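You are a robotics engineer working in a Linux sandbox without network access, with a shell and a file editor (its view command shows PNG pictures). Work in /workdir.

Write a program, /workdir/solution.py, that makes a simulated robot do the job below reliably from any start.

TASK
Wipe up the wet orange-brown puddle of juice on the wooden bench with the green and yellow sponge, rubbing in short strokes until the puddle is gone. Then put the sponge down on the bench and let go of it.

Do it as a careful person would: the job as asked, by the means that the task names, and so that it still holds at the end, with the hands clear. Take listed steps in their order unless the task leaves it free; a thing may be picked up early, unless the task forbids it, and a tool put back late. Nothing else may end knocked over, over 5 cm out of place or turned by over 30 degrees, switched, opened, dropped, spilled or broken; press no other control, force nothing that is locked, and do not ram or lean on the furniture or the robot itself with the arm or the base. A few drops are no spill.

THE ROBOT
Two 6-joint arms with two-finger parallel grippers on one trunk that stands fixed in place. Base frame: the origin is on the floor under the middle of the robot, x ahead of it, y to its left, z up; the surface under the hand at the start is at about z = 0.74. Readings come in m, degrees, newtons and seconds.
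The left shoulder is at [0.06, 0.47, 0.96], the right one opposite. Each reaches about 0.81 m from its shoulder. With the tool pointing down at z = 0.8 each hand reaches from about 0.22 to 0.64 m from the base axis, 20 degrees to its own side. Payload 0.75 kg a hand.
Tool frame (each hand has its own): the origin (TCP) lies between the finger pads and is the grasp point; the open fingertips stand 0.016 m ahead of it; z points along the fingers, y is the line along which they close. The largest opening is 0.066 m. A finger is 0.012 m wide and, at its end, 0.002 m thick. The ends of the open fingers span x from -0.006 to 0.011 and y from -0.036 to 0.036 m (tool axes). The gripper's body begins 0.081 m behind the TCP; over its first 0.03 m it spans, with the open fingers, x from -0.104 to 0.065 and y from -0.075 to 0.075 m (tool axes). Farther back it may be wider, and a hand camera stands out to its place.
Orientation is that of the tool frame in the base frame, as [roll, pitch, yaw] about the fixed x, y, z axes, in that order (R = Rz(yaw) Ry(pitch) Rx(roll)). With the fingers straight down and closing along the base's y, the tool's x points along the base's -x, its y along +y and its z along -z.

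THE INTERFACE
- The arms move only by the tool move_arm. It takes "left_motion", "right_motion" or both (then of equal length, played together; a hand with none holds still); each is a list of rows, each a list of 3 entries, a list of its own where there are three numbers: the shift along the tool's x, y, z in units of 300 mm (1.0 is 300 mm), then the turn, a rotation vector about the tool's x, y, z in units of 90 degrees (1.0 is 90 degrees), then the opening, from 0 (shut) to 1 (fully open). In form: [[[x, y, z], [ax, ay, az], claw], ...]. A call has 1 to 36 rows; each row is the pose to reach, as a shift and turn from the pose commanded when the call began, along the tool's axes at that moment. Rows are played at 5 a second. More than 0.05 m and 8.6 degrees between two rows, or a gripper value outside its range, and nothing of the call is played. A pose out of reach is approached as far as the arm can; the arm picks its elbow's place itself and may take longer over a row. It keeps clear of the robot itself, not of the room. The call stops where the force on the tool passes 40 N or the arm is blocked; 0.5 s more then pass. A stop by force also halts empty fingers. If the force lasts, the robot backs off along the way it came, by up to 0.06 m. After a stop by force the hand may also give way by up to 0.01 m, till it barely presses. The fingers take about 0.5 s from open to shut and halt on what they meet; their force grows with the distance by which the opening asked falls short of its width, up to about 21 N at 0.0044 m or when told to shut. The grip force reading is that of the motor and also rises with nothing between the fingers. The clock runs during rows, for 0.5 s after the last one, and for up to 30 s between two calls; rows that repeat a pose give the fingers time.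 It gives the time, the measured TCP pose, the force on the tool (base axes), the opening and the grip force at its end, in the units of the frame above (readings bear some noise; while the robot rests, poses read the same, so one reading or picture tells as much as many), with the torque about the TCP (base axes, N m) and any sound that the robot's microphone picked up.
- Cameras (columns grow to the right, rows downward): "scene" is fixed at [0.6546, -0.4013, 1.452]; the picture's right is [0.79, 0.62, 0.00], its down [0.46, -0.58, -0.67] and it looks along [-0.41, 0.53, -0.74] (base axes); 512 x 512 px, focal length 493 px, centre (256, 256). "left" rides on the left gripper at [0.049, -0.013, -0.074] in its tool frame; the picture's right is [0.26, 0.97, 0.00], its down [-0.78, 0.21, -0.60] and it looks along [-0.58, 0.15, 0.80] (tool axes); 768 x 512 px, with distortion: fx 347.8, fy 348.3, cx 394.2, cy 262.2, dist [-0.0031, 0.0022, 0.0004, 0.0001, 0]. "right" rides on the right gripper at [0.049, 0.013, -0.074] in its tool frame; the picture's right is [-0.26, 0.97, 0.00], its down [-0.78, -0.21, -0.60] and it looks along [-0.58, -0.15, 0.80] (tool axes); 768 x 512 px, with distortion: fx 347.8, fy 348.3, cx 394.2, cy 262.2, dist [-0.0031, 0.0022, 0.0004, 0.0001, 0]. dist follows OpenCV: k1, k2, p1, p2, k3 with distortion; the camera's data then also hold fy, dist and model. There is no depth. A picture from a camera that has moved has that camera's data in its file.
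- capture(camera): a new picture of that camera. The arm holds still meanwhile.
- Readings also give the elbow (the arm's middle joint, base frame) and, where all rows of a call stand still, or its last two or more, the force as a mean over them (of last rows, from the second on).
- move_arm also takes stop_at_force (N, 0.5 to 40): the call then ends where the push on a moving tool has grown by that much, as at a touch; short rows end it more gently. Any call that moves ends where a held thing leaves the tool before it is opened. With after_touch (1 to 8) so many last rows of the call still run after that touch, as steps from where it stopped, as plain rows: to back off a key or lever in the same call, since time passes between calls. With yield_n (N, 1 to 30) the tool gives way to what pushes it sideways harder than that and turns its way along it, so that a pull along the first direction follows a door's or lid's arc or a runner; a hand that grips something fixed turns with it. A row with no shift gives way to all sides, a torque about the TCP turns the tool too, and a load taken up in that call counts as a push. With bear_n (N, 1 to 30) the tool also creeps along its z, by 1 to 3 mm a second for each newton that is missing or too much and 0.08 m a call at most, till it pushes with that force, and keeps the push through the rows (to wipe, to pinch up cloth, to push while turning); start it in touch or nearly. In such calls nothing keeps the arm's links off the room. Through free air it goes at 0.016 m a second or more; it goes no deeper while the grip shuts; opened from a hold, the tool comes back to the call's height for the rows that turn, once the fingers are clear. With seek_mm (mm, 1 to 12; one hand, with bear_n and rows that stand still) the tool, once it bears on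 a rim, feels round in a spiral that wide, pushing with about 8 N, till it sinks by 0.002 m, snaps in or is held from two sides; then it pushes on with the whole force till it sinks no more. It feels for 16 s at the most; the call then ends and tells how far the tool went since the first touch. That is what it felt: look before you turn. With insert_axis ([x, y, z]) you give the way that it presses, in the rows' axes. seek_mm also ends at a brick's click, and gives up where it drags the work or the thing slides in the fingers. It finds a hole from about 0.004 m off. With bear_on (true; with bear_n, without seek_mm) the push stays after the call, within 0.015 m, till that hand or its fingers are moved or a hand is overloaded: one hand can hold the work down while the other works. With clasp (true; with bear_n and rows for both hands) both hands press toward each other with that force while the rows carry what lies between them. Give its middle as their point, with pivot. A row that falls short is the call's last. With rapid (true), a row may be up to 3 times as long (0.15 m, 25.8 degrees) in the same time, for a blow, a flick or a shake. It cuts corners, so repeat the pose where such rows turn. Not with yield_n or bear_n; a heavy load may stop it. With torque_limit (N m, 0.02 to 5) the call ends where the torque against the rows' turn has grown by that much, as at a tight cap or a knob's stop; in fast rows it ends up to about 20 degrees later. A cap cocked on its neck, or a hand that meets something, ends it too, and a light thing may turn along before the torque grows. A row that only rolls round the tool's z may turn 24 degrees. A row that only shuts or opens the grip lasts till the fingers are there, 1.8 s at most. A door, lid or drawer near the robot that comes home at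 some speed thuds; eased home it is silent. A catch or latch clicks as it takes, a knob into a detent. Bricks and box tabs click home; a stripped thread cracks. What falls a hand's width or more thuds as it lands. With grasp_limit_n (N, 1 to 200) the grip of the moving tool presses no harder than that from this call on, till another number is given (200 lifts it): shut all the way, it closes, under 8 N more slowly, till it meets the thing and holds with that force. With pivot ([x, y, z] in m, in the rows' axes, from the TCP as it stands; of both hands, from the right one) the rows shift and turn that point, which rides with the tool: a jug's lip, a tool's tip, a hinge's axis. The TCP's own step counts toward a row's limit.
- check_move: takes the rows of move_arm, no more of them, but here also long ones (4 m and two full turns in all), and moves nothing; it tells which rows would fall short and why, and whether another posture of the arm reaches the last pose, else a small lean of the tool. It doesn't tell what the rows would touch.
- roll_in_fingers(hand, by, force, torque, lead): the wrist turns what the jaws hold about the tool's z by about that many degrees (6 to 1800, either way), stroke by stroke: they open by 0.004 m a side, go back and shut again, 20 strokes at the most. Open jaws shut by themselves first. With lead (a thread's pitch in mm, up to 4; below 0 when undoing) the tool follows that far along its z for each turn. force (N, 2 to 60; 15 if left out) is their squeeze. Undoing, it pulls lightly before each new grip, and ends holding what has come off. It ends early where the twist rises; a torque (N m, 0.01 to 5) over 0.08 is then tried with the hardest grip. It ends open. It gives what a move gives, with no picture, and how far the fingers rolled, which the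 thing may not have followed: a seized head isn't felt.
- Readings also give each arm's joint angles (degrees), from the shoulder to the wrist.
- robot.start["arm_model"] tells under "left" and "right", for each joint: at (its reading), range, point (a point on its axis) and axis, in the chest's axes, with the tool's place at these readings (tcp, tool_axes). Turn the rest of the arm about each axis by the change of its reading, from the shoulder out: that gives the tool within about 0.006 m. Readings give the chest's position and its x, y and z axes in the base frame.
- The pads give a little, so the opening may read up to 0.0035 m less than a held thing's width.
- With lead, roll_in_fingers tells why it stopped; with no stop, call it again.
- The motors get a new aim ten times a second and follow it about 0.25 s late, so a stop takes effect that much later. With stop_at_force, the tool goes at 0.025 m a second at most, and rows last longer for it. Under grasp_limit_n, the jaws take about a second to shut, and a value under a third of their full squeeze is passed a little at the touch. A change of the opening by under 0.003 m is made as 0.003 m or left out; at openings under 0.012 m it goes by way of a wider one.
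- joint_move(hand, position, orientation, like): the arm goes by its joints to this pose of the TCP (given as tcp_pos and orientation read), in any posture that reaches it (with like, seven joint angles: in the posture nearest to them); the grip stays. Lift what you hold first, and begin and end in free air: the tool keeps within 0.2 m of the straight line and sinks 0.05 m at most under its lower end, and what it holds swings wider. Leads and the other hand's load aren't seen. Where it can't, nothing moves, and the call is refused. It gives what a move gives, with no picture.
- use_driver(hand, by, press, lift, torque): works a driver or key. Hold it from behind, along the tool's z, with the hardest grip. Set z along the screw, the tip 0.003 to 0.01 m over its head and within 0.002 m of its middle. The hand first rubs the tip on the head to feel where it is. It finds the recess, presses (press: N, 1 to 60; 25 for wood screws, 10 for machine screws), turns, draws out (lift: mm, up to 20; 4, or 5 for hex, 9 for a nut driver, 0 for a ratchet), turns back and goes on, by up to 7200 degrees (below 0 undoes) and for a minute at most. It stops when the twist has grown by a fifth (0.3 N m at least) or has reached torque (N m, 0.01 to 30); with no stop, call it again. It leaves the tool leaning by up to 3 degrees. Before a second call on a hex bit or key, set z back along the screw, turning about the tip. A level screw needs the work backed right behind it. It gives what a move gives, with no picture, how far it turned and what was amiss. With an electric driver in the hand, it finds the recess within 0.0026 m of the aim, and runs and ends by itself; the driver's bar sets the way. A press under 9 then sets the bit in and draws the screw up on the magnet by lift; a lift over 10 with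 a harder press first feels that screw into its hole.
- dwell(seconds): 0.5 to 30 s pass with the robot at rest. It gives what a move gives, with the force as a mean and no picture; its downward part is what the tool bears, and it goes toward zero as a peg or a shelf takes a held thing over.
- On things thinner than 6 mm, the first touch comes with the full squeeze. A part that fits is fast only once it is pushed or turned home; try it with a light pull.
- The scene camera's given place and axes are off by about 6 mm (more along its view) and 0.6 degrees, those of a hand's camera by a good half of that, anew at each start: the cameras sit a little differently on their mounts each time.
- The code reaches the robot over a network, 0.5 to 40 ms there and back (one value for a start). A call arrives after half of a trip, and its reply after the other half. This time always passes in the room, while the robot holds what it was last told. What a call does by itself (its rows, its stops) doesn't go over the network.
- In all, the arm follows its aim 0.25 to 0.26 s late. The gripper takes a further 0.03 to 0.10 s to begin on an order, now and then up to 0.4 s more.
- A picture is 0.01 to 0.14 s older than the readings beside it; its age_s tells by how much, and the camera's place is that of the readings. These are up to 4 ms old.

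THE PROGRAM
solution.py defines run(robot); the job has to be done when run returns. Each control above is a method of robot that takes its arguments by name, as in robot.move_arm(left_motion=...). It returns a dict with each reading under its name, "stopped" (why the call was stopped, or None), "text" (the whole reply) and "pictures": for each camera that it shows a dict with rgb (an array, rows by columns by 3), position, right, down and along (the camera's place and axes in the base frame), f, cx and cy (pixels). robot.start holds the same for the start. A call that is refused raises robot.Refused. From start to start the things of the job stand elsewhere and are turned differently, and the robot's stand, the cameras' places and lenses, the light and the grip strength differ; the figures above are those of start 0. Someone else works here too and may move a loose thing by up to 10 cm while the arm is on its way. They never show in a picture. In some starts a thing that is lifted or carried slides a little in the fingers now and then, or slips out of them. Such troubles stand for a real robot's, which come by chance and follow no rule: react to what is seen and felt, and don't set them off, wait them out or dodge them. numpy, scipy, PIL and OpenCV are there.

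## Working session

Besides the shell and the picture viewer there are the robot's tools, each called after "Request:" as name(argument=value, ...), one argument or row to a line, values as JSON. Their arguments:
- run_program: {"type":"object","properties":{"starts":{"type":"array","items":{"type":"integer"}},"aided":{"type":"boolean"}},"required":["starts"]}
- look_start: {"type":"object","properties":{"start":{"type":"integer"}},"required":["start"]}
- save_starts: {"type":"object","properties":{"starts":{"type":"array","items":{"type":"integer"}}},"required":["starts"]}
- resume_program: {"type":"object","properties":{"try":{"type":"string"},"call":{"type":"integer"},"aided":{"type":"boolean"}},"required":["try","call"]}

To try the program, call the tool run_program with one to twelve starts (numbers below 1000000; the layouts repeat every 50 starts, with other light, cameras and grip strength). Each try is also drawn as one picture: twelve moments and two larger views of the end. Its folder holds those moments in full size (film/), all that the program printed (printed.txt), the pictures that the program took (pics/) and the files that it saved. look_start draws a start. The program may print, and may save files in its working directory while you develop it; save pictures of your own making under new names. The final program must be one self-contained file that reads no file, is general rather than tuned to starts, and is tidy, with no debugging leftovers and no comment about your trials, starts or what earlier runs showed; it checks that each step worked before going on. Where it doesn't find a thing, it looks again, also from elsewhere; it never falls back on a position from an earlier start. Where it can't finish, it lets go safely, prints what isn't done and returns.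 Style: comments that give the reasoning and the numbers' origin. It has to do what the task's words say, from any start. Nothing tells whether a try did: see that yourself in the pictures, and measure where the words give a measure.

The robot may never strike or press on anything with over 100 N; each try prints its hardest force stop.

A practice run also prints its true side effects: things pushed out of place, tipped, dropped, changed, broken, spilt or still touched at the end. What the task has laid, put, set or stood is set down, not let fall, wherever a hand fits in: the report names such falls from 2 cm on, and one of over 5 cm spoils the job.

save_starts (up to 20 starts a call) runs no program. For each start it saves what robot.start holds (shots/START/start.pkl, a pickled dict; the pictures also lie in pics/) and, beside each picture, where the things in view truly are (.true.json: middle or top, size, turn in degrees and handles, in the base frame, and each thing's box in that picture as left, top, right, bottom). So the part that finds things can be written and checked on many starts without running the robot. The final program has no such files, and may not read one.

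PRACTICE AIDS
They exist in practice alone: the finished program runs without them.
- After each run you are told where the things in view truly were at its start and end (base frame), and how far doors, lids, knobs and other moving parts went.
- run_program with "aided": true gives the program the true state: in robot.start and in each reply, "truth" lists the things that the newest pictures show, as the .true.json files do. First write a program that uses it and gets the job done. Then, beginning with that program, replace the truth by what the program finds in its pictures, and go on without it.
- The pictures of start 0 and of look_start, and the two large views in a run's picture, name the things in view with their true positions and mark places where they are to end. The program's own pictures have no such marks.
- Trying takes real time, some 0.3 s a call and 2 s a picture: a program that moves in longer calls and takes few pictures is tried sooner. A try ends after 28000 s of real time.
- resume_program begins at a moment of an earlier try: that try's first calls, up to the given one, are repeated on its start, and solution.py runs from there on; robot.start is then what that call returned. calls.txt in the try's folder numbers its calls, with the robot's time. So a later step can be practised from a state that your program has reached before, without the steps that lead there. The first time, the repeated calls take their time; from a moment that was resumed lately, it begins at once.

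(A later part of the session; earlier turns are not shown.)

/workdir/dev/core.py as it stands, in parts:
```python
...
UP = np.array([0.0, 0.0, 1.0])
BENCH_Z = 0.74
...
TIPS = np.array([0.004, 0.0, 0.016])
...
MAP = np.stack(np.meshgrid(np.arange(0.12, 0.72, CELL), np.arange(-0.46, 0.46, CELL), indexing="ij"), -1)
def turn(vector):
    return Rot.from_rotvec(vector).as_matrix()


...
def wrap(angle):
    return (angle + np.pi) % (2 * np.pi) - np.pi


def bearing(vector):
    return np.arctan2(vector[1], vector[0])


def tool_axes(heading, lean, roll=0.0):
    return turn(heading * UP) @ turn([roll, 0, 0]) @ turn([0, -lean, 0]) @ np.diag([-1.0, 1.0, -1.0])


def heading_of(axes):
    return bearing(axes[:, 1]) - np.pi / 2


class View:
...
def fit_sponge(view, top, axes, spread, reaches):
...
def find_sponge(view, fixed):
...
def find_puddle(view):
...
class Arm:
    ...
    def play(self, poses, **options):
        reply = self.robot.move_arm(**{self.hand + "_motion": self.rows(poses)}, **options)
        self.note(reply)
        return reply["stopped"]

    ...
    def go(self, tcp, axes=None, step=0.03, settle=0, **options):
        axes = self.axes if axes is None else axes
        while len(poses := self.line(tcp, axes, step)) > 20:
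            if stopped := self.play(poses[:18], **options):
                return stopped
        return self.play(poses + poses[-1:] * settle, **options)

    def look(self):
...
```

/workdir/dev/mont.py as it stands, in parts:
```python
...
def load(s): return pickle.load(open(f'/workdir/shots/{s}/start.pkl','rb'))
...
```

```bash
cd /workdir; ls; ls runs dev; cat dev/core.py
```

```text
dev
pics
runs
shots
solution.py
start0
dev:
a.png
core.py
exp1.py
exp2.py
exp3.py
fing.pkl
fing.py
fing2.py
fing3.py
fingfit.pkl
left.png
mont.py
pud.py
rect.png
rect.py
right.png
scene0.png
scene1.png
show.py
t1.py
t2.py
t3.py
t4.py
vis.py

runs:
003_start0
004_start0
004_start14
004_start2
004_start5
005_start17
006_start0
006_start14
006_start2
006_start9
007_start14
007_start2
008_start14
import cv2
import numpy as np
from scipy.ndimage import map_coordinates
from scipy.spatial.transform import Rotation as Rot

UP = np.array([0.0, 0.0, 1.0])
BENCH_Z = 0.74
LENGTH, WIDTH, HEIGHT = 0.094, 0.064, 0.032
CORNER, PAD = 0.008, 0.005
FINGER = np.array([[0.0128, 0.0425, -0.004], [0.0092, 0.0327, 0.016],
                   [-0.0011, 0.0326, 0.016], [-0.0113, 0.0353, -0.014]])
TIPS = np.array([0.004, 0.0, 0.016])
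CELL = 0.002
MAP = np.stack(np.meshgrid(np.arange(0.12, 0.72, CELL), np.arange(-0.46, 0.46, CELL), indexing="ij"), -1)


def turn(vector):
    return Rot.from_rotvec(vector).as_matrix()


def turn_of(matrix):
    return Rot.from_matrix(matrix).as_rotvec()


def wrap(angle):
    return (angle + np.pi) % (2 * np.pi) - np.pi


def bearing(vector):
    return np.arctan2(vector[1], vector[0])


def tool_axes(heading, lean, roll=0.0):
    return turn(heading * UP) @ turn([roll, 0, 0]) @ turn([0, -lean, 0]) @ np.diag([-1.0, 1.0, -1.0])


def heading_of(axes):
    return bearing(axes[:, 1]) - np.pi / 2


class View:
    def __init__(self, picture):
        self.rgb = picture["rgb"].astype(np.float32)
        self.place = np.array(picture["position"], float)
        self.axes = Rot.from_matrix(np.c_[picture["right"], picture["down"], picture["along"]]).as_matrix()
        self.focal = np.array([picture["f"], picture.get("fy", picture["f"])])
        self.centre = np.array([picture["cx"], picture["cy"]])

    def project(self, points):
        local = (points - self.place) @ self.axes
        return self.centre + self.focal * local[..., :2] / np.maximum(local[..., 2:], 1e-3)

    def from_above(self, z):
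        uv = self.project(np.dstack([MAP, np.full(MAP.shape[:2], z)])).astype(np.float32)
        return cv2.remap(self.rgb, uv[..., 0], uv[..., 1], cv2.INTER_LINEAR)


def sample(image, uv):
    return map_coordinates(image, [uv[..., 1], uv[..., 0]], order=1, cval=np.nan)


def normals(tangents):
    return np.c_[tangents[:, 1], -tangents[:, 0]] / np.linalg.norm(tangents, axis=1, keepdims=True)


def find_edges(image, uv, outward, reach):
    steps = np.arange(-reach - 2, reach + 2.01, 0.5)
    values = sample(image, uv[:, None] + steps[:, None] * outward[:, None])
    rise, steps = np.nan_to_num(values[:, 8:] - values[:, :-8]), steps[4:-4]
    top = rise.max(1)
    weight = np.clip(rise - 0.6 * top[:, None], 0, None) * (abs(steps - steps[rise.argmax(1), None]) <= 3)
    offset = (weight * steps).sum(1) / (weight.sum(1) + 1e-9)
    return uv + offset[:, None] * outward, top, np.isfinite(values).all(1)


def fit_outline(image, outline, start, spread, reaches):
    x = start.copy()
    for reach in reaches:
        model, outward = outline(x)
        edges, rise, inside = find_edges(image, model(x), outward, reach)
        seen = inside & (rise > 0.12)

        def miss(x):
            return ((model(x) - edges) * outward).sum(1)

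        for k in range(4):
            r = miss(x)
            slope = np.stack([miss(x + 1e-5 * e) - r for e in np.eye(len(x))], 1) / 1e-5
            weight = 0.3 * seen / (1 + (r / max(0.7, reach / (2 + 2 * k))) ** 2)
            x = x - np.linalg.solve(slope.T @ (weight[:, None] * slope) + np.diag(spread ** -2.0),
                                    slope.T @ (weight * r) + (x - start) / spread ** 2)
    return x, np.sum(seen & (abs(miss(x)) < 1.5)) / max(inside.sum(), 0.75 * len(inside))


def fit_fingers(view, tcp, axes):
    image = cv2.GaussianBlur(np.log(view.rgb[..., 0] + 6), (0, 0), 1.0)
    points, along = [], []
    for side in (1, -1):
        corners = FINGER * [1, side, 1]
        for a, b in zip(corners[:-1], corners[1:]):
            points += [a + t * (b - a) for t in np.linspace(0.15, 0.85, 14)]
            along += [side * (a - b)] * 14
    points, along = np.array(points), np.array(along)

    def model(shift):
        return view.project(tcp + (points - shift) @ axes.T)

    outward = normals(model(-0.01 * along) - model(0))
    steps = np.arange(-0.012, 0.0121, 0.001)
    shifts = np.stack(np.meshgrid(steps, steps, steps[::2]), -1).reshape(-1, 1, 3)
    uv, out = model(shifts)[:, ::2], 3 * outward[::2]
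    contrast = np.clip(sample(image, uv + out) - sample(image, uv - out), -0.5, 0.6).sum(1)
    return fit_outline(image, lambda shift: (model, outward), shifts[np.nanargmax(contrast), 0],
                       np.full(3, 0.01), (6, 3))


def greenness(rgb):
    r, g, _ = cv2.split(cv2.GaussianBlur(rgb, (0, 0), 1.2))
    return (g - r) / (g + r + 4)


def pad_corners():
    arcs = []
    for k, signs in enumerate(((1, 1), (-1, 1), (-1, -1), (1, -1))):
        angles = np.radians(np.arange(0, 91, 15) + 90 * k)
        arcs.append(signs * (np.array([LENGTH, WIDTH]) / 2 - CORNER)
                    + CORNER * np.c_[np.cos(angles), np.sin(angles)])
    ring = np.vstack(arcs)
    return np.vstack([np.c_[ring, np.full(len(ring), z)] for z in (0, -PAD)])


def fit_sponge(view, top, axes, spread, reaches):
    body = pad_corners()

    def pixels(x, points):
        return view.project(top + x[:3] + points @ (turn(x[3:]) @ axes).T)

    def outline(x):
        uv = pixels(x, body)
        hull = cv2.convexHull(uv.astype(np.float32), returnPoints=False)[:, 0]
        hull = np.r_[hull, hull[0]]
        sides = np.diff(uv[hull], axis=0)
        way = np.r_[0, np.cumsum(np.linalg.norm(sides, axis=1))]
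        at = (np.arange(160) + 0.5) / 160 * way[-1]
        points = np.stack([np.interp(at, way, column) for column in body[hull].T], 1)
        return (lambda x: pixels(x, points)), normals(sides[np.searchsorted(way, at) - 1])

    x, support = fit_outline(-greenness(view.rgb), outline, np.zeros(6), np.array(spread), reaches)
    return top + x[:3], turn(x[3:]) @ axes, support


def blobs(mask):
    count, labels, stats, _ = cv2.connectedComponentsWithStats(mask.astype(np.uint8))
    return [labels == k for k in range(1, count) if stats[k, cv2.CC_STAT_AREA] >= 4]


def green_patches(view):
    green = greenness(view.from_above(BENCH_Z + HEIGHT)) > 0.02
    green = cv2.morphologyEx(green.astype(np.uint8), cv2.MORPH_OPEN, np.ones((5, 5), np.uint8))
    found = []
    for blob in blobs(green):
        area = blob.sum() * CELL ** 2
        if not 0.3 < area / (LENGTH * WIDTH) < 2.0:
            continue
        box = cv2.boxPoints(cv2.minAreaRect((1000 * MAP[blob]).astype(np.float32))) / 1000
        short, long = sorted((box[1] - box[0], box[2] - box[1]), key=np.linalg.norm)
        if np.linalg.norm(long) < 1.6 * LENGTH and area > 0.6 * np.linalg.norm(long) * np.linalg.norm(short):
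            found.append((np.r_[box.mean(0), BENCH_Z + HEIGHT], bearing(long)))
    return found


def find_sponge(view, fixed):
    spread = [0.02, 0.02, 0.02, 0.005, 0.005, 0.3] if fixed else [0.02, 0.02, 0.015, 0.06, 0.06, 0.3]
    best = None
    for top, heading in green_patches(view):
        size = view.focal[0] * WIDTH / np.linalg.norm(top - view.place)
        reaches = [max(3, round(size * share)) for share in (0.25, 0.15, 0.06, 0.03, 0.01)]
        for extra in (0, np.pi / 2):
            fit = fit_sponge(view, top, turn((heading + extra) * UP), spread, reaches)
            if best is None or fit[2] > best[2]:
                best = fit
            if fit[2] > 0.8:
                break
    if best is None or best[2] < 0.55:
        return None
    top, axes, support = best
    if fixed:
        top = view.place + (top - view.place) * (BENCH_Z + HEIGHT - view.place[2]) / (top[2] - view.place[2])
    return top, axes, support


def redness(rgb):
    r, g, b = cv2.split(cv2.GaussianBlur(rgb, (0, 0), 1.0))
    light, hue = np.log(r + 2) - 4.5, np.log((g + 2) / (r + 2))
    wood = (r > 20) & (hue < -0.15) & (hue > -0.9) & (b < 0.7 * g)
    terms = np.dstack([np.ones_like(light), light, light ** 2])
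    a, y = terms[wood][::7], hue[wood][::7]
    weight = np.ones(len(y))
    for _ in range(8):
        curve = np.linalg.lstsq(a * weight[:, None], y * weight, rcond=None)[0]
        weight = (1 + ((a @ curve - y) / 0.03) ** 2) ** -0.5
    return terms @ curve - hue, r


def find_puddle(view):
    red, light = redness(view.from_above(BENCH_Z))
    lit = light > 0.3 * np.percentile(light, 95)
    best = None
    for blob in blobs(cv2.morphologyEx(((red > 0.1) & lit).astype(np.uint8), cv2.MORPH_OPEN, np.ones((5, 5)))):
        if best is None or blob.sum() > best.sum():
            best = blob
    return best


class Arm:
    def __init__(self, robot, hand):
        self.robot, self.hand, self.claw = robot, hand, 1.0
        self.note(robot.start)
        view = View(robot.start["pictures"][hand])
        self.mount_place = self.axes.T @ (view.place - self.tcp)
        self.mount_axes = self.axes.T @ view.axes
        self.mount_shift, self.mount_support = np.zeros(3), 0.0
        model = robot.start["arm_model"][hand]
        points = np.array(model["point"])
        self.shoulder = robot.start["chest position"] + points[1] @ np.array(robot.start["chest axes"])
        self.span = np.linalg.norm(points[3] - points[1]) + np.linalg.norm(points[5] - points[3])
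        self.hand_length = np.linalg.norm(model["tcp"] - points[5])

    def note(self, reply):
        self.tcp = np.array(reply[self.hand + "_tcp_pos"])
        self.axes = Rot.from_euler("xyz", reply[self.hand + "_orientation"], degrees=True).as_matrix()
        self.gap = reply[self.hand + "_finger_gap"]
        self.reply = reply

    def rows(self, poses):
        return [[(self.axes.T @ (tcp - self.tcp) / 0.3).tolist(),
                 (turn_of(self.axes.T @ axes) / (np.pi / 2)).tolist(), self.claw] for tcp, axes in poses]

    def play(self, poses, **options):
        reply = self.robot.move_arm(**{self.hand + "_motion": self.rows(poses)}, **options)
        self.note(reply)
        return reply["stopped"]

    def swing(self, tcp, axes):
        return wrap(heading_of(axes) - bearing(tcp - self.shoulder))

    def line(self, tcp, axes, step=0.03):
        yaw = (self.swing(tcp, axes) + bearing(tcp - self.shoulder)
               - self.swing(self.tcp, self.axes) - bearing(self.tcp - self.shoulder))
        rest = turn_of(turn(-yaw * UP) @ axes @ self.axes.T)
        count = int(np.ceil(max(np.linalg.norm(tcp - self.tcp) / step,
                                (abs(yaw) + np.linalg.norm(rest)) / np.radians(8), 1)))
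        return [(self.tcp + t * (tcp - self.tcp), turn(t * yaw * UP) @ turn(t * rest) @ self.axes)
                for t in np.arange(1, count + 1) / count]

    def go(self, tcp, axes=None, step=0.03, settle=0, **options):
        axes = self.axes if axes is None else axes
        while len(poses := self.line(tcp, axes, step)) > 20:
            if stopped := self.play(poses[:18], **options):
                return stopped
        return self.play(poses + poses[-1:] * settle, **options)

    def look(self):
        view = View(self.robot.capture(camera=self.hand)["pictures"][self.hand])
        self.axes = view.axes @ self.mount_axes.T
        self.tcp = view.place - self.axes @ self.mount_place
        if self.claw == 1.0 and self.mount_support < 0.95:
            shift, support = fit_fingers(view, self.tcp, self.axes)
            if support > max(self.mount_support, 0.5):
                self.mount_shift, self.mount_support = shift, support
        view.place = view.place + self.axes @ self.mount_shift
        return view
```

```bash
cd /workdir; cat dev/exp3.py; cat dev/show.py dev/mont.py
```

```text
np.set_printoptions(precision=1,suppress=True,linewidth=200)
def level(arm,fit):
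    top,axes,_=fit
    dR=Rot.align_vectors([UP],[axes[:,2]])[0].as_matrix()
    return dR, arm.tcp+dR@(top-arm.tcp), bearing((dR@axes)[:,0])
def run(robot):
  out=open('log.txt','w')
  def P(*a): print(*a,file=out,flush=True)
  arm=Arm(robot,'right')
  top,axes,q=find_sponge(View(robot.start['pictures']['scene']),True)
  hd=bearing(axes[:,0]); nat=bearing(top-arm.shoulder)
  if abs(wrap(hd-nat+0.3))>np.pi/2: hd+=np.pi
  for trial,(side,rolld) in enumerate([(1,16),(-1,7),(1,7),(-1,7)]):
    lean=np.radians(5); roll=np.radians(rolld)*side
    A=tool_axes(hd,lean,roll)
    def aim(h,y,A):
        H=turn(hd*UP); back=max(h,0)*np.tan(lean)+np.clip(0.5*(h-0.02),0,0.025)
        return top+H@[-back,y*side,h]-A@TIPS
    def rel(tag):
        nonlocal fit
        v=arm.look(); f=fit_sponge(v,fit[0],fit[1],[.01]*3+[.06]*3,(30,15,8,5,3))
        H=turn(hd*UP).T
        P(tag,'q %.2f'%f[2],'tips',f[1].T@(arm.tcp+arm.axes@TIPS-f[0])*1000,'roll %.1f'%np.degrees(np.arcsin(f[1][:,2]@arm.axes[:,1])),'moved',H@(f[0]-fit[0])*1000,H@np.degrees(turn_of(f[1]@fit[1].T)),'z %.1f'%(arm.tcp[2]*1000))
        if f[2]>0.6: fit=f
    # y offset as a function of mid-tip height
    half=0.033*abs(np.sin(roll))
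    Yf=(lambda h:-0.007) if trial==0 else (lambda h: -0.003-0.8*(min(h,0.025)-half))
    arm.go(aim(0.08,Yf(0.08),A),A,settle=1)
    for k,h in enumerate((0.045,0.025,0.016,0.008) if trial else (0.045,0.025,0.012,0.003)):
        v=arm.look(); fit=find_sponge(v,False)
        if fit is None: P('lost'); return
        dR,top,h2=level(arm,fit)
        hd=hd+wrap(2*(h2-hd))/2; A=tool_axes(hd,lean,roll)
        if fit[1][:,0]@[np.cos(hd),np.sin(hd),0]<0: fit=(fit[0],fit[1]@turn(np.pi*UP),fit[2])
        err=turn(hd*UP).T@(arm.tcp+dR@arm.axes@TIPS-top)
        P(trial,'q %.2f'%fit[2],'tips',err*1000,'want y %.1f'%(Yf(err[2])*side*1000),'rot',np.degrees(turn_of(A.T@dR@arm.axes)),'dR',np.degrees(turn_of(dR)))
        if k<2: arm.go(aim(h,Yf(h),A),dR.T@A,settle=2,step=0.015)
        else: arm.go(aim(h,Yf(h),dR@arm.axes),settle=2,step=0.006)
    rel(' down')
    Y=turn(hd*UP)[:,1]*side
    if trial==0:
        for k in range(4):
            arm.go(arm.tcp+0.005*Y+0.0005*UP,step=0.003,settle=1); rel(' push')
    else:
        for k in range(4):
            arm.go(arm.tcp+0.0032*Y-0.004*UP,step=0.003,settle=1); rel(' diag')
        tip=arm.tcp+arm.axes@TIPS; A2=turn(-roll*turn(hd*UP)[:,0])@arm.axes
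        if fit[2]>0.7:
          arm.go(tip-0.008*UP-A2@TIPS,A2,step=0.002,settle=1); rel(' in  ')
          for d in (4,-8,6):
            arm.go(arm.tcp+Y*d/1000+0.001*UP,step=0.003,settle=1); rel(' side')
    arm.go(arm.tcp+0.05*UP,step=0.008,settle=1); rel(' out ')
    dR,top,h2=level(arm,fit)
    arm.go(arm.tcp+0.05*UP)
from mont import *
import glob,re
def pics(run,cam): return [(int(re.findall(r'(\d+)_\w+\.png',f)[0]),cv2.imread(f)) for f in sorted(glob.glob(f'/workdir/runs/{run}/pics/*_{cam}.png'))]
def br(im,g=0.65): return (255*(im/255.)**g).astype(np.uint8)
import pickle, numpy as np, cv2, json, sys
def load(s): return pickle.load(open(f'/workdir/shots/{s}/start.pkl','rb'))
def mont(ims, cols, w=None):
    if w: ims=[cv2.resize(i,(w,int(i.shape[0]*w/i.shape[1])),interpolation=cv2.INTER_AREA) for i in ims]
    while len(ims)%cols: ims.append(np.zeros_like(ims[0]))
    return np.vstack([np.hstack(ims[i:i+cols]) for i in range(0,len(ims),cols)])
if __name__=='__main__':
    for k in range(2):
        ims=[]
        for s in range(k*20,k*20+20):
            im=load(s)['pictures']['scene']['rgb'][...,::-1].copy()
            cv2.putText(im,str(s),(5,30),0,1,(255,255,255),2); ims.append(im)
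        cv2.imwrite(f'/workdir/dev/scene{k}.png',mont(ims,5,384))
    for s in range(40):
        d=load(s)
        T={}
        for c in ['scene','left','right']:
            for t in json.load(open(f'/workdir/shots/{s}/pics/000_{c}.true.json'))['things']: T[t['name']]=t
        sp=T.get('sponge')
        c=np.array(sp['corners']); e1=c[1]-c[0]; e2=c[2]-c[1]
        print(s,sp['centre'],sp['top_z'],np.round([np.linalg.norm(e1[:2]),np.linalg.norm(e2[:2]),np.degrees(np.arctan2(e1[1],e1[0]))],3),T['work bench']['top'],T['work bench']['yaw'],d['left_tcp_pos'],d['right_tcp_pos'],d['pictures']['scene']['position'],[n for n in T if 'socket' not in n and n not in('sponge','work bench')])
```

View /workdir/start0/pics/000_scene.png

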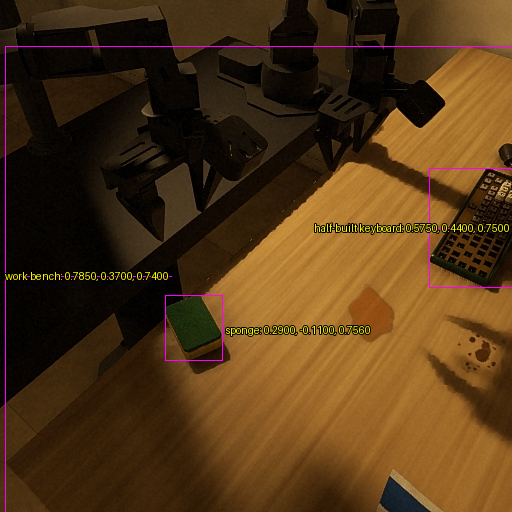

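```bash
cd /workdir; cat runs/008_start14/log.txt; ls runs/008_start14 runs/008_start14/film; python3 - <<'E'
import sys; sys.path.insert(0,'dev')
from mont import *
for s in range(40):
    T={}
    for c in ['scene','left','right']:
        for t in json.load(open(f'/workdir/shots/{s}/pics/000_{c}.true.json'))['things']: T[t['name']]=t
    sp=T.get('sponge'); c=np.array(sp['corners']); e1=c[1]-c[0]; e2=c[2]-c[1]
    e=e1 if np.linalg.norm(e1)>np.linalg.norm(e2) else e2
    p=np.array(sp['centre'][:2])
    print(s,p.round(3),round(np.degrees(np.arctan2(e[1],e[0]))%180),'dL %.3f dR %.3f'%(np.linalg.norm(p-[.06,.47]),np.linalg.norm(p-[.06,-.47])))
E
```

```text
0 q 1.00 tips [-51.    6.7  88.2] want y -7.0 rot [-1.1 -2.4  1.2] dR [-0.9 -2.1  0. ]
0 q 1.00 tips [-13.8  -5.3  46.4] want y -7.0 rot [0.3 1.3 0.7] dR [-0.2 -0.6  0. ]
0 q 1.00 tips [-4.6 -7.4 25.5] want y -7.0 rot [-1.4  0.8 -0.7] dR [ 1.  -1.2  0. ]
0 q 0.98 tips [-0.3 -7.3 11.8] want y -7.0 rot [-1.3  1.1 -0.2] dR [ 1.2 -1.   0. ]
 down q 0.97 tips [-0.2 -6.9  2.5] roll 17.6 moved [0.  0.3 0. ] [-0.3  0.  -0.1] z 787.0
 push q 0.97 tips [ 0.  -5.5  0.4] roll 17.3 moved [ 0.  -0.1  0. ] [ 0.  -0.1 -0. ] z 784.8
 push q 0.98 tips [ 0.4 -0.7  0.6] roll 17.3 moved [ 0.3 -0.1  0.2] [ 0.  -0.1  0.1] z 785.1
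 push q 0.98 tips [ 0.9 -0.6  1. ] roll 17.7 moved [-0.3  4.6 -0. ] [-0.4  0.1  0.8] z 785.5
 push q 0.98 tips [ 1.1 -0.8  1.5] roll 18.6 moved [0.3 5.2 0.5] [-1.  -0.   0.2] z 786.5
 out  q 0.99 tips [ 1.5 -4.8 33.8] roll 14.4 moved [-0.8 -1.4 -0.6] [2.2 0.3 0.2] z 818.4
1 q 1.00 tips [-31.3  25.3  97.2] want y 19.8 rot [-3.2 -2.1  2.4] dR [-0.4 -2.4  0. ]
1 q 1.00 tips [-17.9  21.4  47.4] want y 19.8 rot [-0.9 -0.  -0.1] dR [ 0.4 -2.8  0. ]
1 q 0.97 tips [-4.3 21.4 25.1] want y 19.8 rot [ 0.4  0.3 -0.1] dR [-0.  -2.2  0. ]
1 q 0.99 tips [-1.7  9.9  8.4] want y 6.5 rot [ 0.7 -0.1 -0.3] dR [ 0.1 -2.9  0. ]
 down q 1.00 tips [-0.3  3.6  1.1] roll -8.9 moved [0.3 0.3 0.1] [ 0.4 -0.1 -0. ] z 789.1
 diag q 0.93 tips [ 1.1  0.4 -3.7] roll -9.7 moved [-0.3 -0.1 -0.2] [0.7 0.1 0. ] z 784.2
 diag q 0.89 tips [ 1.4 -1.  -9.2] roll -9.7 moved [-0.3 -1.8  0.4] [-0.1 -0.1 -0.9] z 779.1
 diag q 0.90 tips [  1.7  -2.4 -13.8] roll -8.3 moved [-0.8 -0.9  0.3] [-1.3 -0.2 -0.6] z 774.8
 diag q 0.76 tips [  1.9  -2.9 -16. ] roll -7.7 moved [-0.4 -1.8 -0.3] [-0.4 -0.2 -0.4] z 772.4
 in   q 0.82 tips [  2.2  -1.  -27.7] roll -3.2 moved [ 0.9 -4.6 -1.1] [ 1.5 -0.2  0.8] z 759.6
 side q 0.86 tips [  2.1  -1.  -26.4] roll -4.4 moved [-0.4 -5.3  0.6] [ 1.2 -0.   0.1] z 761.5
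 side q 0.88 tips [  2.5   0.5 -20.9] roll 3.3 moved [-0.1  9.9  1.9] [-6.9 -0.1  1.1] z 769.0
 side q 0.88 tips [  2.5  -1.2 -22.6] roll -3.1 moved [-0.  -6.  -2.4] [ 5.8  0.2 -0.3] z 764.8
 out  q 0.86 tips [ 2.5  3.5 13.3] roll -24.2 moved [-0.3 -3.7  9.2] [20.9 -3.  -1.5] z 810.4
2 q 0.99 tips [-34.  -43.2 101.5] want y -19.8 rot [-1.2 -0.1 -3.6] dR [ 0.1 -1.   0. ]
2 q 0.96 tips [-19.4 -19.4  55.3] want y -19.8 rot [-1.6 -0.9 -0.2] dR [-0.5 -1.5  0. ]
2 q 0.85 tips [ -2.9 -18.9  25.7] want y -19.8 rot [-0.8  1.   0.1] dR [ 0.6 -1.3  0. ]
2 q 0.86 tips [ -2.  -14.1  14.7] want y -11.5 rot [-0.4  0.8  0.1] dR [ 0.6 -1.6  0. ]
 down q 0.99 tips [-1.5 -5.   7.6] roll 7.6 moved [0.3 0.2 0.4] [ 0.  -0.   0.1] z 793.7
 diag q 0.98 tips [-0.6 -1.   4.1] roll 7.6 moved [-0.   0.2  0.1] [-0.  0.  0.] z 790.2
 diag q 0.98 tips [-0.5  0.7  0.7] roll 7.3 moved [ 0.2  0.5 -0. ] [ 0.3 -0.1  0. ] z 786.7
 diag q 0.93 tips [-0.4  0.8 -3.8] roll 6.7 moved [0.1 3.8 0.1] [ 0.6 -0.2 -0.4] z 782.4
 diag q 0.93 tips [-0.3  0.9 -8.3] roll 6.2 moved [-0.2  1.9  0.2] [ 0.3 -0.  -0.2] z 778.2
 in   q 0.93 tips [  1.1   0.4 -16.8] roll 0.6 moved [-0.3  2.7  0.6] [-0.8  0.7  0.4] z 770.2
 side q 0.97 tips [  1.1   0.5 -16.1] roll 1.5 moved [0.2 4.4 0.3] [-0.8 -0.1  0. ] z 771.3
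 side q 0.90 tips [  1.4  -1.  -23.2] roll -0.0 moved [-0.9 -7.5 -0.1] [ 0.5  0.1 -0.8] z 764.1
 side q 0.93 tips [  1.4   0.4 -19.3] roll 3.8 moved [0.1 5.1 1.2] [-3.2 -0.   0.2] z 769.1
 out  q 0.93 tips [ 1.5 -1.  16.5] roll -0.8 moved [-0.3 -6.4 -1.3] [ 2.8  0.4 -0.4] z 803.6
3 q 1.00 tips [-36.   21.1  98. ] want y 19.8 rot [-3.8 -2.5 -0.4] dR [-0.6 -3.   0. ]
3 q 0.99 tips [-15.4  20.7  45.5] want y 19.8 rot [-0.5  1.   0. ] dR [ 0.6 -2.7  0. ]
3 q 1.00 tips [-4.9 21.7 27.5] want y 19.8 rot [-0.3  0.4  0.2] dR [ 0.9 -2.7  0. ]
3 q 0.94 tips [-1.1 12.4  9. ] want y 7.0 rot [0.6 0.1 0.2] dR [ 0.5 -2.7  0. ]
 down q 0.98 tips [-0.3  3.3 -1.9] roll -9.2 moved [-0.2  0.6  0.7] [ 0.5  0.4 -0.3] z 786.2
 diag q 0.88 tips [  0.1   0.5 -10.2] roll -14.3 moved [ 0.3 -2.3  1.7] [ 5.   0.2 -0. ] z 779.7
 diag q 0.85 tips [  0.2  -0.8 -11.9] roll -14.0 moved [ 0.2 -1.2 -0.2] [-0.1  0.2  0. ] z 777.7
 diag q 0.85 tips [  0.1  -1.3 -13.4] roll -12.6 moved [ 0.5 -1.6 -0.4] [-1.1  0.1  0.2] z 775.7
 diag q 0.77 tips [  0.   -2.4 -15.5] roll -11.2 moved [ 0.1 -0.1 -0.4] [-1.2 -0.1  0.1] z 773.3
 in   q 0.86 tips [  0.5  -1.2 -27.1] roll -3.0 moved [-0.2 -4.  -1.5] [-2.  -1.1  0. ] z 760.5
 side q 0.89 tips [  0.6  -0.9 -26.6] roll -3.0 moved [-0.3 -4.  -0.1] [ 0.  0. -0.] z 760.9
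 side q 0.92 tips [  0.7   0.6 -21.9] roll 3.3 moved [0.  8.3 2.4] [-5.5 -0.2  0.6] z 768.1
 side q 0.88 tips [  1.1  -1.2 -23.6] roll -2.7 moved [-0.3 -5.5 -2.4] [ 5.2  0.1 -0.9] z 763.9
 out  q 0.82 tips [3.5 1.5 8.3] roll -16.1 moved [-0.3 -5.1 13.5] [ 13.6 -13.2  -3. ] z 809.9
runs/008_start14:
calls.txt
film
film.png
log.txt
pics
printed.txt
solution.py

runs/008_start14/film:
00_0s.png
01_6s.png
02_16s.png
03_22s.png
04_28s.png
05_40s.png
06_45s.png
07_57s.png
08_62s.png
09_67s.png
10_78s.png
11_78s.png
0 [ 0.29 -0.11] 156 dL 0.624 dR 0.427
1 [ 0.411 -0.033] 20 dL 0.613 dR 0.561
2 [ 0.36 -0.11] 135 dL 0.653 dR 0.469
3 [ 0.465 -0.123] 128 dL 0.718 dR 0.533
4 [ 0.289 -0.04 ] 113 dL 0.559 dR 0.487
5 [ 0.255 -0.163] 16 dL 0.662 dR 0.364
6 [ 0.497 -0.009] 130 dL 0.648 dR 0.635
7 [ 0.525 -0.107] 19 dL 0.741 dR 0.590
8 [ 0.321 -0.268] 45 dL 0.783 dR 0.330
9 [ 0.41 -0.17] 89 dL 0.729 dR 0.461
10 [ 0.288 -0.031] 140 dL 0.550 dR 0.495
11 [ 0.402 -0.01 ] 150 dL 0.589 dR 0.573
12 [ 0.373 -0.222] 96 dL 0.759 dR 0.399
13 [ 0.375 -0.118] 169 dL 0.667 dR 0.472
14 [ 0.408 -0.14 ] 135 dL 0.702 dR 0.480
15 [0.415 0.009] 43 dL 0.582 dR 0.596
16 [ 0.328 -0.154] 157 dL 0.679 dR 0.414
17 [ 0.467 -0.102] 132 dL 0.702 dR 0.549
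18 [0.498 0.034] 142 dL 0.618 dR 0.668
19 [0.266 0.069] 31 dL 0.451 dR 0.577
20 [ 0.461 -0.153] 74 dL 0.741 dR 0.511
21 [ 0.43  -0.089] 48 dL 0.670 dR 0.531
22 [ 0.347 -0.09 ] 71 dL 0.629 dR 0.476
23 [ 0.356 -0.186] 44 dL 0.720 dR 0.410
24 [ 0.443 -0.096] 35 dL 0.683 dR 0.535
25 [ 0.408 -0.123] 117 dL 0.688 dR 0.491
26 [ 0.405 -0.169] 93 dL 0.726 dR 0.458
27 [ 0.262 -0.068] 166 dL 0.575 dR 0.450
28 [ 0.243 -0.168] 177 dL 0.664 dR 0.353
29 [0.279 0.017] 139 dL 0.503 dR 0.534
30 [ 0.358 -0.031] 124 dL 0.583 dR 0.531
31 [0.275 0.106] 56 dL 0.423 dR 0.615
32 [ 0.385 -0.156] 66 dL 0.705 dR 0.452
33 [ 0.454 -0.035] 174 dL 0.641 dR 0.587
34 [ 0.394 -0.192] 61 dL 0.741 dR 0.435
35 [ 0.247 -0.04 ] 179 dL 0.543 dR 0.469
36 [0.304 0.035] 91 dL 0.499 dR 0.561
37 [ 0.372 -0.209] 138 dL 0.747 dR 0.407
38 [ 0.442 -0.142] 53 dL 0.721 dR 0.503
39 [ 0.391 -0.172] 39 dL 0.722 dR 0.445
```

```bash
cd /workdir; cat > dev/grasp.py <<'E'


ROLL = np.radians(8)
DEPTH = 0.018
SQUEEZE = 0.68


def sponge_frame(sponge, heading):
    top, axes, support = sponge
    if axes[:, 0] @ turn(heading * UP)[:, 0] < 0:
        axes = axes @ turn(np.pi * UP)
    return top, axes, support


def follow(view, sponge, heading):
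    fit = fit_sponge(view, sponge[0], sponge[1], [0.01] * 3 + [0.06] * 3, (30, 15, 8, 5, 3))
    if fit[2] < 0.85:
        anew = find_sponge(view, False)
        if anew is not None and anew[2] > fit[2]:
            fit = anew
    return sponge_frame(fit, heading) if fit[2] > 0.55 else None


def tips_in(arm, sponge):
    return sponge[1].T @ (arm.tcp + arm.axes @ TIPS - sponge[0])


def roll_in(arm, sponge):
    return np.arcsin(sponge[1][:, 2] @ arm.axes[:, 1])


def push_side(arm, top, heading):
    return 1 if turn(heading * UP)[:, 1] @ (top - arm.shoulder) > 0 else -1


def approach_point(height, lean, side):
    back = height * np.tan(lean) + np.clip(0.5 * (height - 0.02), 0, 0.025)
    return np.array([-back, -side * (0.8 * min(height, 0.025) - 0.001), height])


def grasp(arm, top, heading, lean):
    side = push_side(arm, top, heading)
    wanted = tool_axes(0, lean, side * ROLL)
    frame = turn(heading * UP)
    arm.go(top + frame @ (approach_point(0.08, lean, side) - wanted @ TIPS), frame @ wanted, settle=1)
    sponge = find_sponge(arm.look(), False)
    if sponge is None:
        log('not seen'); return False
    sponge = sponge_frame(sponge, heading)

    def state(tag):
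        log(tag, 'q %.2f' % sponge[2], 'tips', tips_in(arm, sponge) * 1000, 'roll %.1f' % np.degrees(roll_in(arm, sponge)),
            'n', np.degrees(frame.T @ sponge[1][:, 2])[:2], 'yaw %.1f' % np.degrees(np.arcsin(-sponge[1][:, 0] @ arm.axes[:, 1])), 'top', frame.T @ (sponge[0] - top) * 1000, 'z %.1f' % (arm.tcp[2] * 1000))
    state('hover')
    for k, height in enumerate((0.045, 0.025, 0.015, 0.008)):
        axes = sponge[1] @ wanted if k < 2 else arm.axes
        shift = Rot.align_vectors([UP], [sponge[1][:, 2]])[0].as_matrix() @ (
            sponge[0] + sponge[1] @ approach_point(height, lean, side) - axes @ TIPS - arm.tcp)
        arm.go(arm.tcp + shift, axes, step=0.015 if k < 2 else 0.006, settle=2)
        sponge = follow(arm.look(), sponge, heading)
        if sponge is None:
            log('lost'); return False
        state(' down')
    level = Rot.align_vectors([UP], [sponge[1][:, 2]])[0].as_matrix() @ sponge[1]
    for _ in range(10):
        x, y, h = tips_in(arm, sponge) * [1, side, 1]
        half = 0.033 * abs(np.sin(roll_in(arm, sponge)))
        if h < -half - 0.002:
            break
        drop = 0.004 if y > -0.0003 else np.clip(h + half - 0.004, 0, 0.004)
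        push = 0.0032 if h < half else np.clip(-y + 0.0005, 0, 0.0032)
        arm.go(arm.tcp + level @ [0, side * push, -drop], step=0.003, settle=1)
        sponge = follow(arm.look(), sponge, heading)
        if sponge is None:
            log('lost'); return False
        state(' diag')
    axes = turn(-roll_in(arm, sponge) * level[:, 0]) @ arm.axes
    tips = arm.tcp + arm.axes @ TIPS - (DEPTH + tips_in(arm, sponge)[2]) * UP
    arm.go(tips - axes @ TIPS, axes, step=0.002, settle=1)
    sponge = follow(arm.look(), sponge, heading)
    if sponge is None:
        log('lost'); return False
    state(' in  ')
    arm.held = Rot.align_vectors([UP], [UP])[0]
    arm.claw = SQUEEZE
    arm.go(arm.tcp, settle=3)
    log('closed', arm.gap, arm.reply[arm.hand + '_grip_force'])
    arm.look()
    return sponge
E
cat > dev/log.py <<'E'

np.set_printoptions(precision=1, suppress=True, linewidth=200)
_out = open('log.txt', 'w')
def log(*a): print(*a, file=_out, flush=True)
E
cat > dev/exp4.py <<'E'

def run(robot):
    left, right = Arm(robot, 'left'), Arm(robot, 'right')
    scene = View(robot.start['pictures']['scene'])
    top, axes, q = find_sponge(scene, True)
    mask = find_puddle(scene); pud = np.r_[MAP[mask].mean(0), BENCH_Z]
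    log('puddle', pud * 1000, mask.sum() * 4)
    right.go(np.array([0.30, -0.36, 1.0]))
    arm = left
    hd = bearing(axes[:, 0]); nat = bearing(top - arm.shoulder)
    if abs(wrap(hd - nat - 0.3)) > np.pi / 2: hd += np.pi
    lean = np.radians(15)
    sp = grasp(arm, top, hd, lean)
    if not sp: return
    def rd(tag, st=None):
        r = arm.reply
        log(tag, 't %.1f' % r['time'], 'tcp', arm.tcp * 1000, 'F', np.array(r['left_ft_force']), 'gap %.1f' % (arm.gap * 1000), 'grip', r['left_grip_force'], st)
    z0 = arm.tcp[2]; A0 = turn(-heading_of(arm.axes) * UP) @ arm.axes
    rd('grasped')
    rd('lift', arm.go(arm.tcp + 0.035 * UP, step=0.008, settle=1)); arm.look()
    az = bearing(pud - arm.shoulder); H = turn(az * UP); A = H @ A0
    def over(p, h): return np.r_[p[:2], z0 + h]
    rd('near', arm.go(over(pud - 0.11 * H[:, 0], 0.03), A, settle=1)); arm.look()
    for rnd in range(3):
        rd('over', arm.go(over(pud, 0.02), A, settle=1))
        rd('down', arm.go(over(pud, 0.003), step=0.005, settle=1)); arm.look()
        rd('bear', arm.play([(arm.tcp, arm.axes)] * 8, bear_n=3)); log(arm.reply['text']); arm.look()
        c = np.r_[pud[:2], arm.tcp[2]]
        ys = [0.015, 0.03, 0.01, -0.01, -0.03, -0.01, 0.01, 0.03, 0.01, -0.01, -0.03, -0.015, 0]
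        rd('rub', arm.play([(c + y * H[:, 1], arm.axes) for y in ys], bear_n=3)); log(arm.reply['text']); arm.look()
        rd('lift', arm.go(arm.tcp + 0.04 * UP, step=0.01))
        rd('back', arm.go(over(pud - 0.13 * H[:, 0], 0.04), A, settle=1)); arm.look()
        m = find_puddle(View(robot.capture(camera='scene')['pictures']['scene']))
        log('left', 0 if m is None else m.sum() * 4)
    az = bearing(top - arm.shoulder); H = turn(az * UP); A = H @ A0
    rd('home', arm.go(over(top, 0.025), A, settle=1))
    rd('down', arm.go(over(top, 0.003), step=0.005, settle=1))
    rd('bear', arm.play([(arm.tcp, arm.axes)] * 6, bear_n=1)); arm.look()
    arm.claw = 1.0; arm.go(arm.tcp, settle=3); rd('open')
    sponge = find_sponge(arm.look(), False)
    if sponge is None: log('no fit'); return
    sponge = sponge_frame(sponge, az); t0 = sponge[0]
    for k in range(5):
        log('rel', 'q %.2f' % sponge[2], 'tips', tips_in(arm, sponge) * 1000, 'roll %.1f' % np.degrees(roll_in(arm, sponge)),
            'n', np.degrees(H.T @ sponge[1][:, 2])[:2], 'top', H.T @ (sponge[0] - t0) * 1000, 'z %.1f' % (arm.tcp[2] * 1000))
        arm.go(arm.tcp + H @ [-0.015, 0, 0.012], step=0.006, settle=1)
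        sponge = follow(arm.look(), sponge, az)
        if sponge is None: return
    arm.go(arm.tcp + 0.1 * UP)
E
cat dev/core.py dev/log.py dev/grasp.py dev/exp4.py > solution.py; python3 -c "import ast;ast.parse(open('solution.py').read())"
```

```text
(no output)
```

Request:
run_program(
  starts=[29],
)

```text
start 29: the program ran to its end; ended at 72 s after 70 calls; force stops 0; side effects: sponge is still touched; picture: runs/009_start29/film.png
truly, at the start (base frame, m): sponge middle [0.279, 0.017, 0.756]; work bench top [0.685, 0.42, 0.74], turned -90.0 degrees; right key socket middle [0.445, 0.346, 0.747], slid to -0.0 (shut 0.0, open 0.0); end key socket middle [0.464, 0.347, 0.747], slid to -0.0 (shut 0.0, open 0.0); down key socket middle [0.444, 0.365, 0.747], slid to -0.0 (shut 0.0, open 0.0); up key socket middle [0.463, 0.366, 0.747], slid to -0.0 (shut 0.0, open 0.0); page down key socket middle [0.483, 0.348, 0.747], slid to -0.0 (shut 0.0, open 0.0); left key socket middle [0.443, 0.384, 0.747], slid to -0.0 (shut 0.0, open 0.0); page up key socket middle [0.502, 0.349, 0.747], slid to -0.0 (shut 0.0, open 0.0); ctrl key socket middle [0.442, 0.403, 0.747], slid to -0.0 (shut 0.0, open 0.0); shift key socket middle [0.461, 0.392, 0.747], slid to -0.0 (shut 0.0, open 0.0); enter key socket middle [0.481, 0.378, 0.747], slid to -0.0 (shut 0.0, open 0.0); backslash key socket middle [0.5, 0.372, 0.747], slid to -0.0 (shut 0.0, open 0.0); home key socket middle [0.52, 0.35, 0.747], slid to -0.0 (shut 0.0, open 0.0); fn key socket middle [0.441, 0.422, 0.747], slid to -0.0 (shut 0.0, open 0.0); slash key socket middle [0.46, 0.418, 0.747], slid to -0.0 (shut 0.0, open 0.0)
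truly, at the end (base frame, m): sponge middle [0.284, 0.017, 0.756]
truly, parts that move: right key socket slides from 0 (shut) to 0 (open) mm: -0 at the start, -0 to -0 on the way, -0 at the end; end key socket slides from 0 (shut) to 0 (open) mm: -0 at the start, -0 to -0 on the way, -0 at the end; down key socket slides from 0 (shut) to 0 (open) mm: -0 at the start, -0 to -0 on the way, -0 at the end; up key socket slides from 0 (shut) to 0 (open) mm: -0 at the start, -0 to -0 on the way, -0 at the end; page down key socket slides from 0 (shut) to 0 (open) mm: -0 at the start, -0 to -0 on the way, -0 at the end; left key socket slides from 0 (shut) to 0 (open) mm: -0 at the start, -0 to -0 on the way, -0 at the end; page up key socket slides from 0 (shut) to 0 (open) mm: -0 at the start, -0 to -0 on the way, -0 at the end; ctrl key socket slides from 0 (shut) to 0 (open) mm: -0 at the start, -0 to -0 on the way, -0 at the end
```

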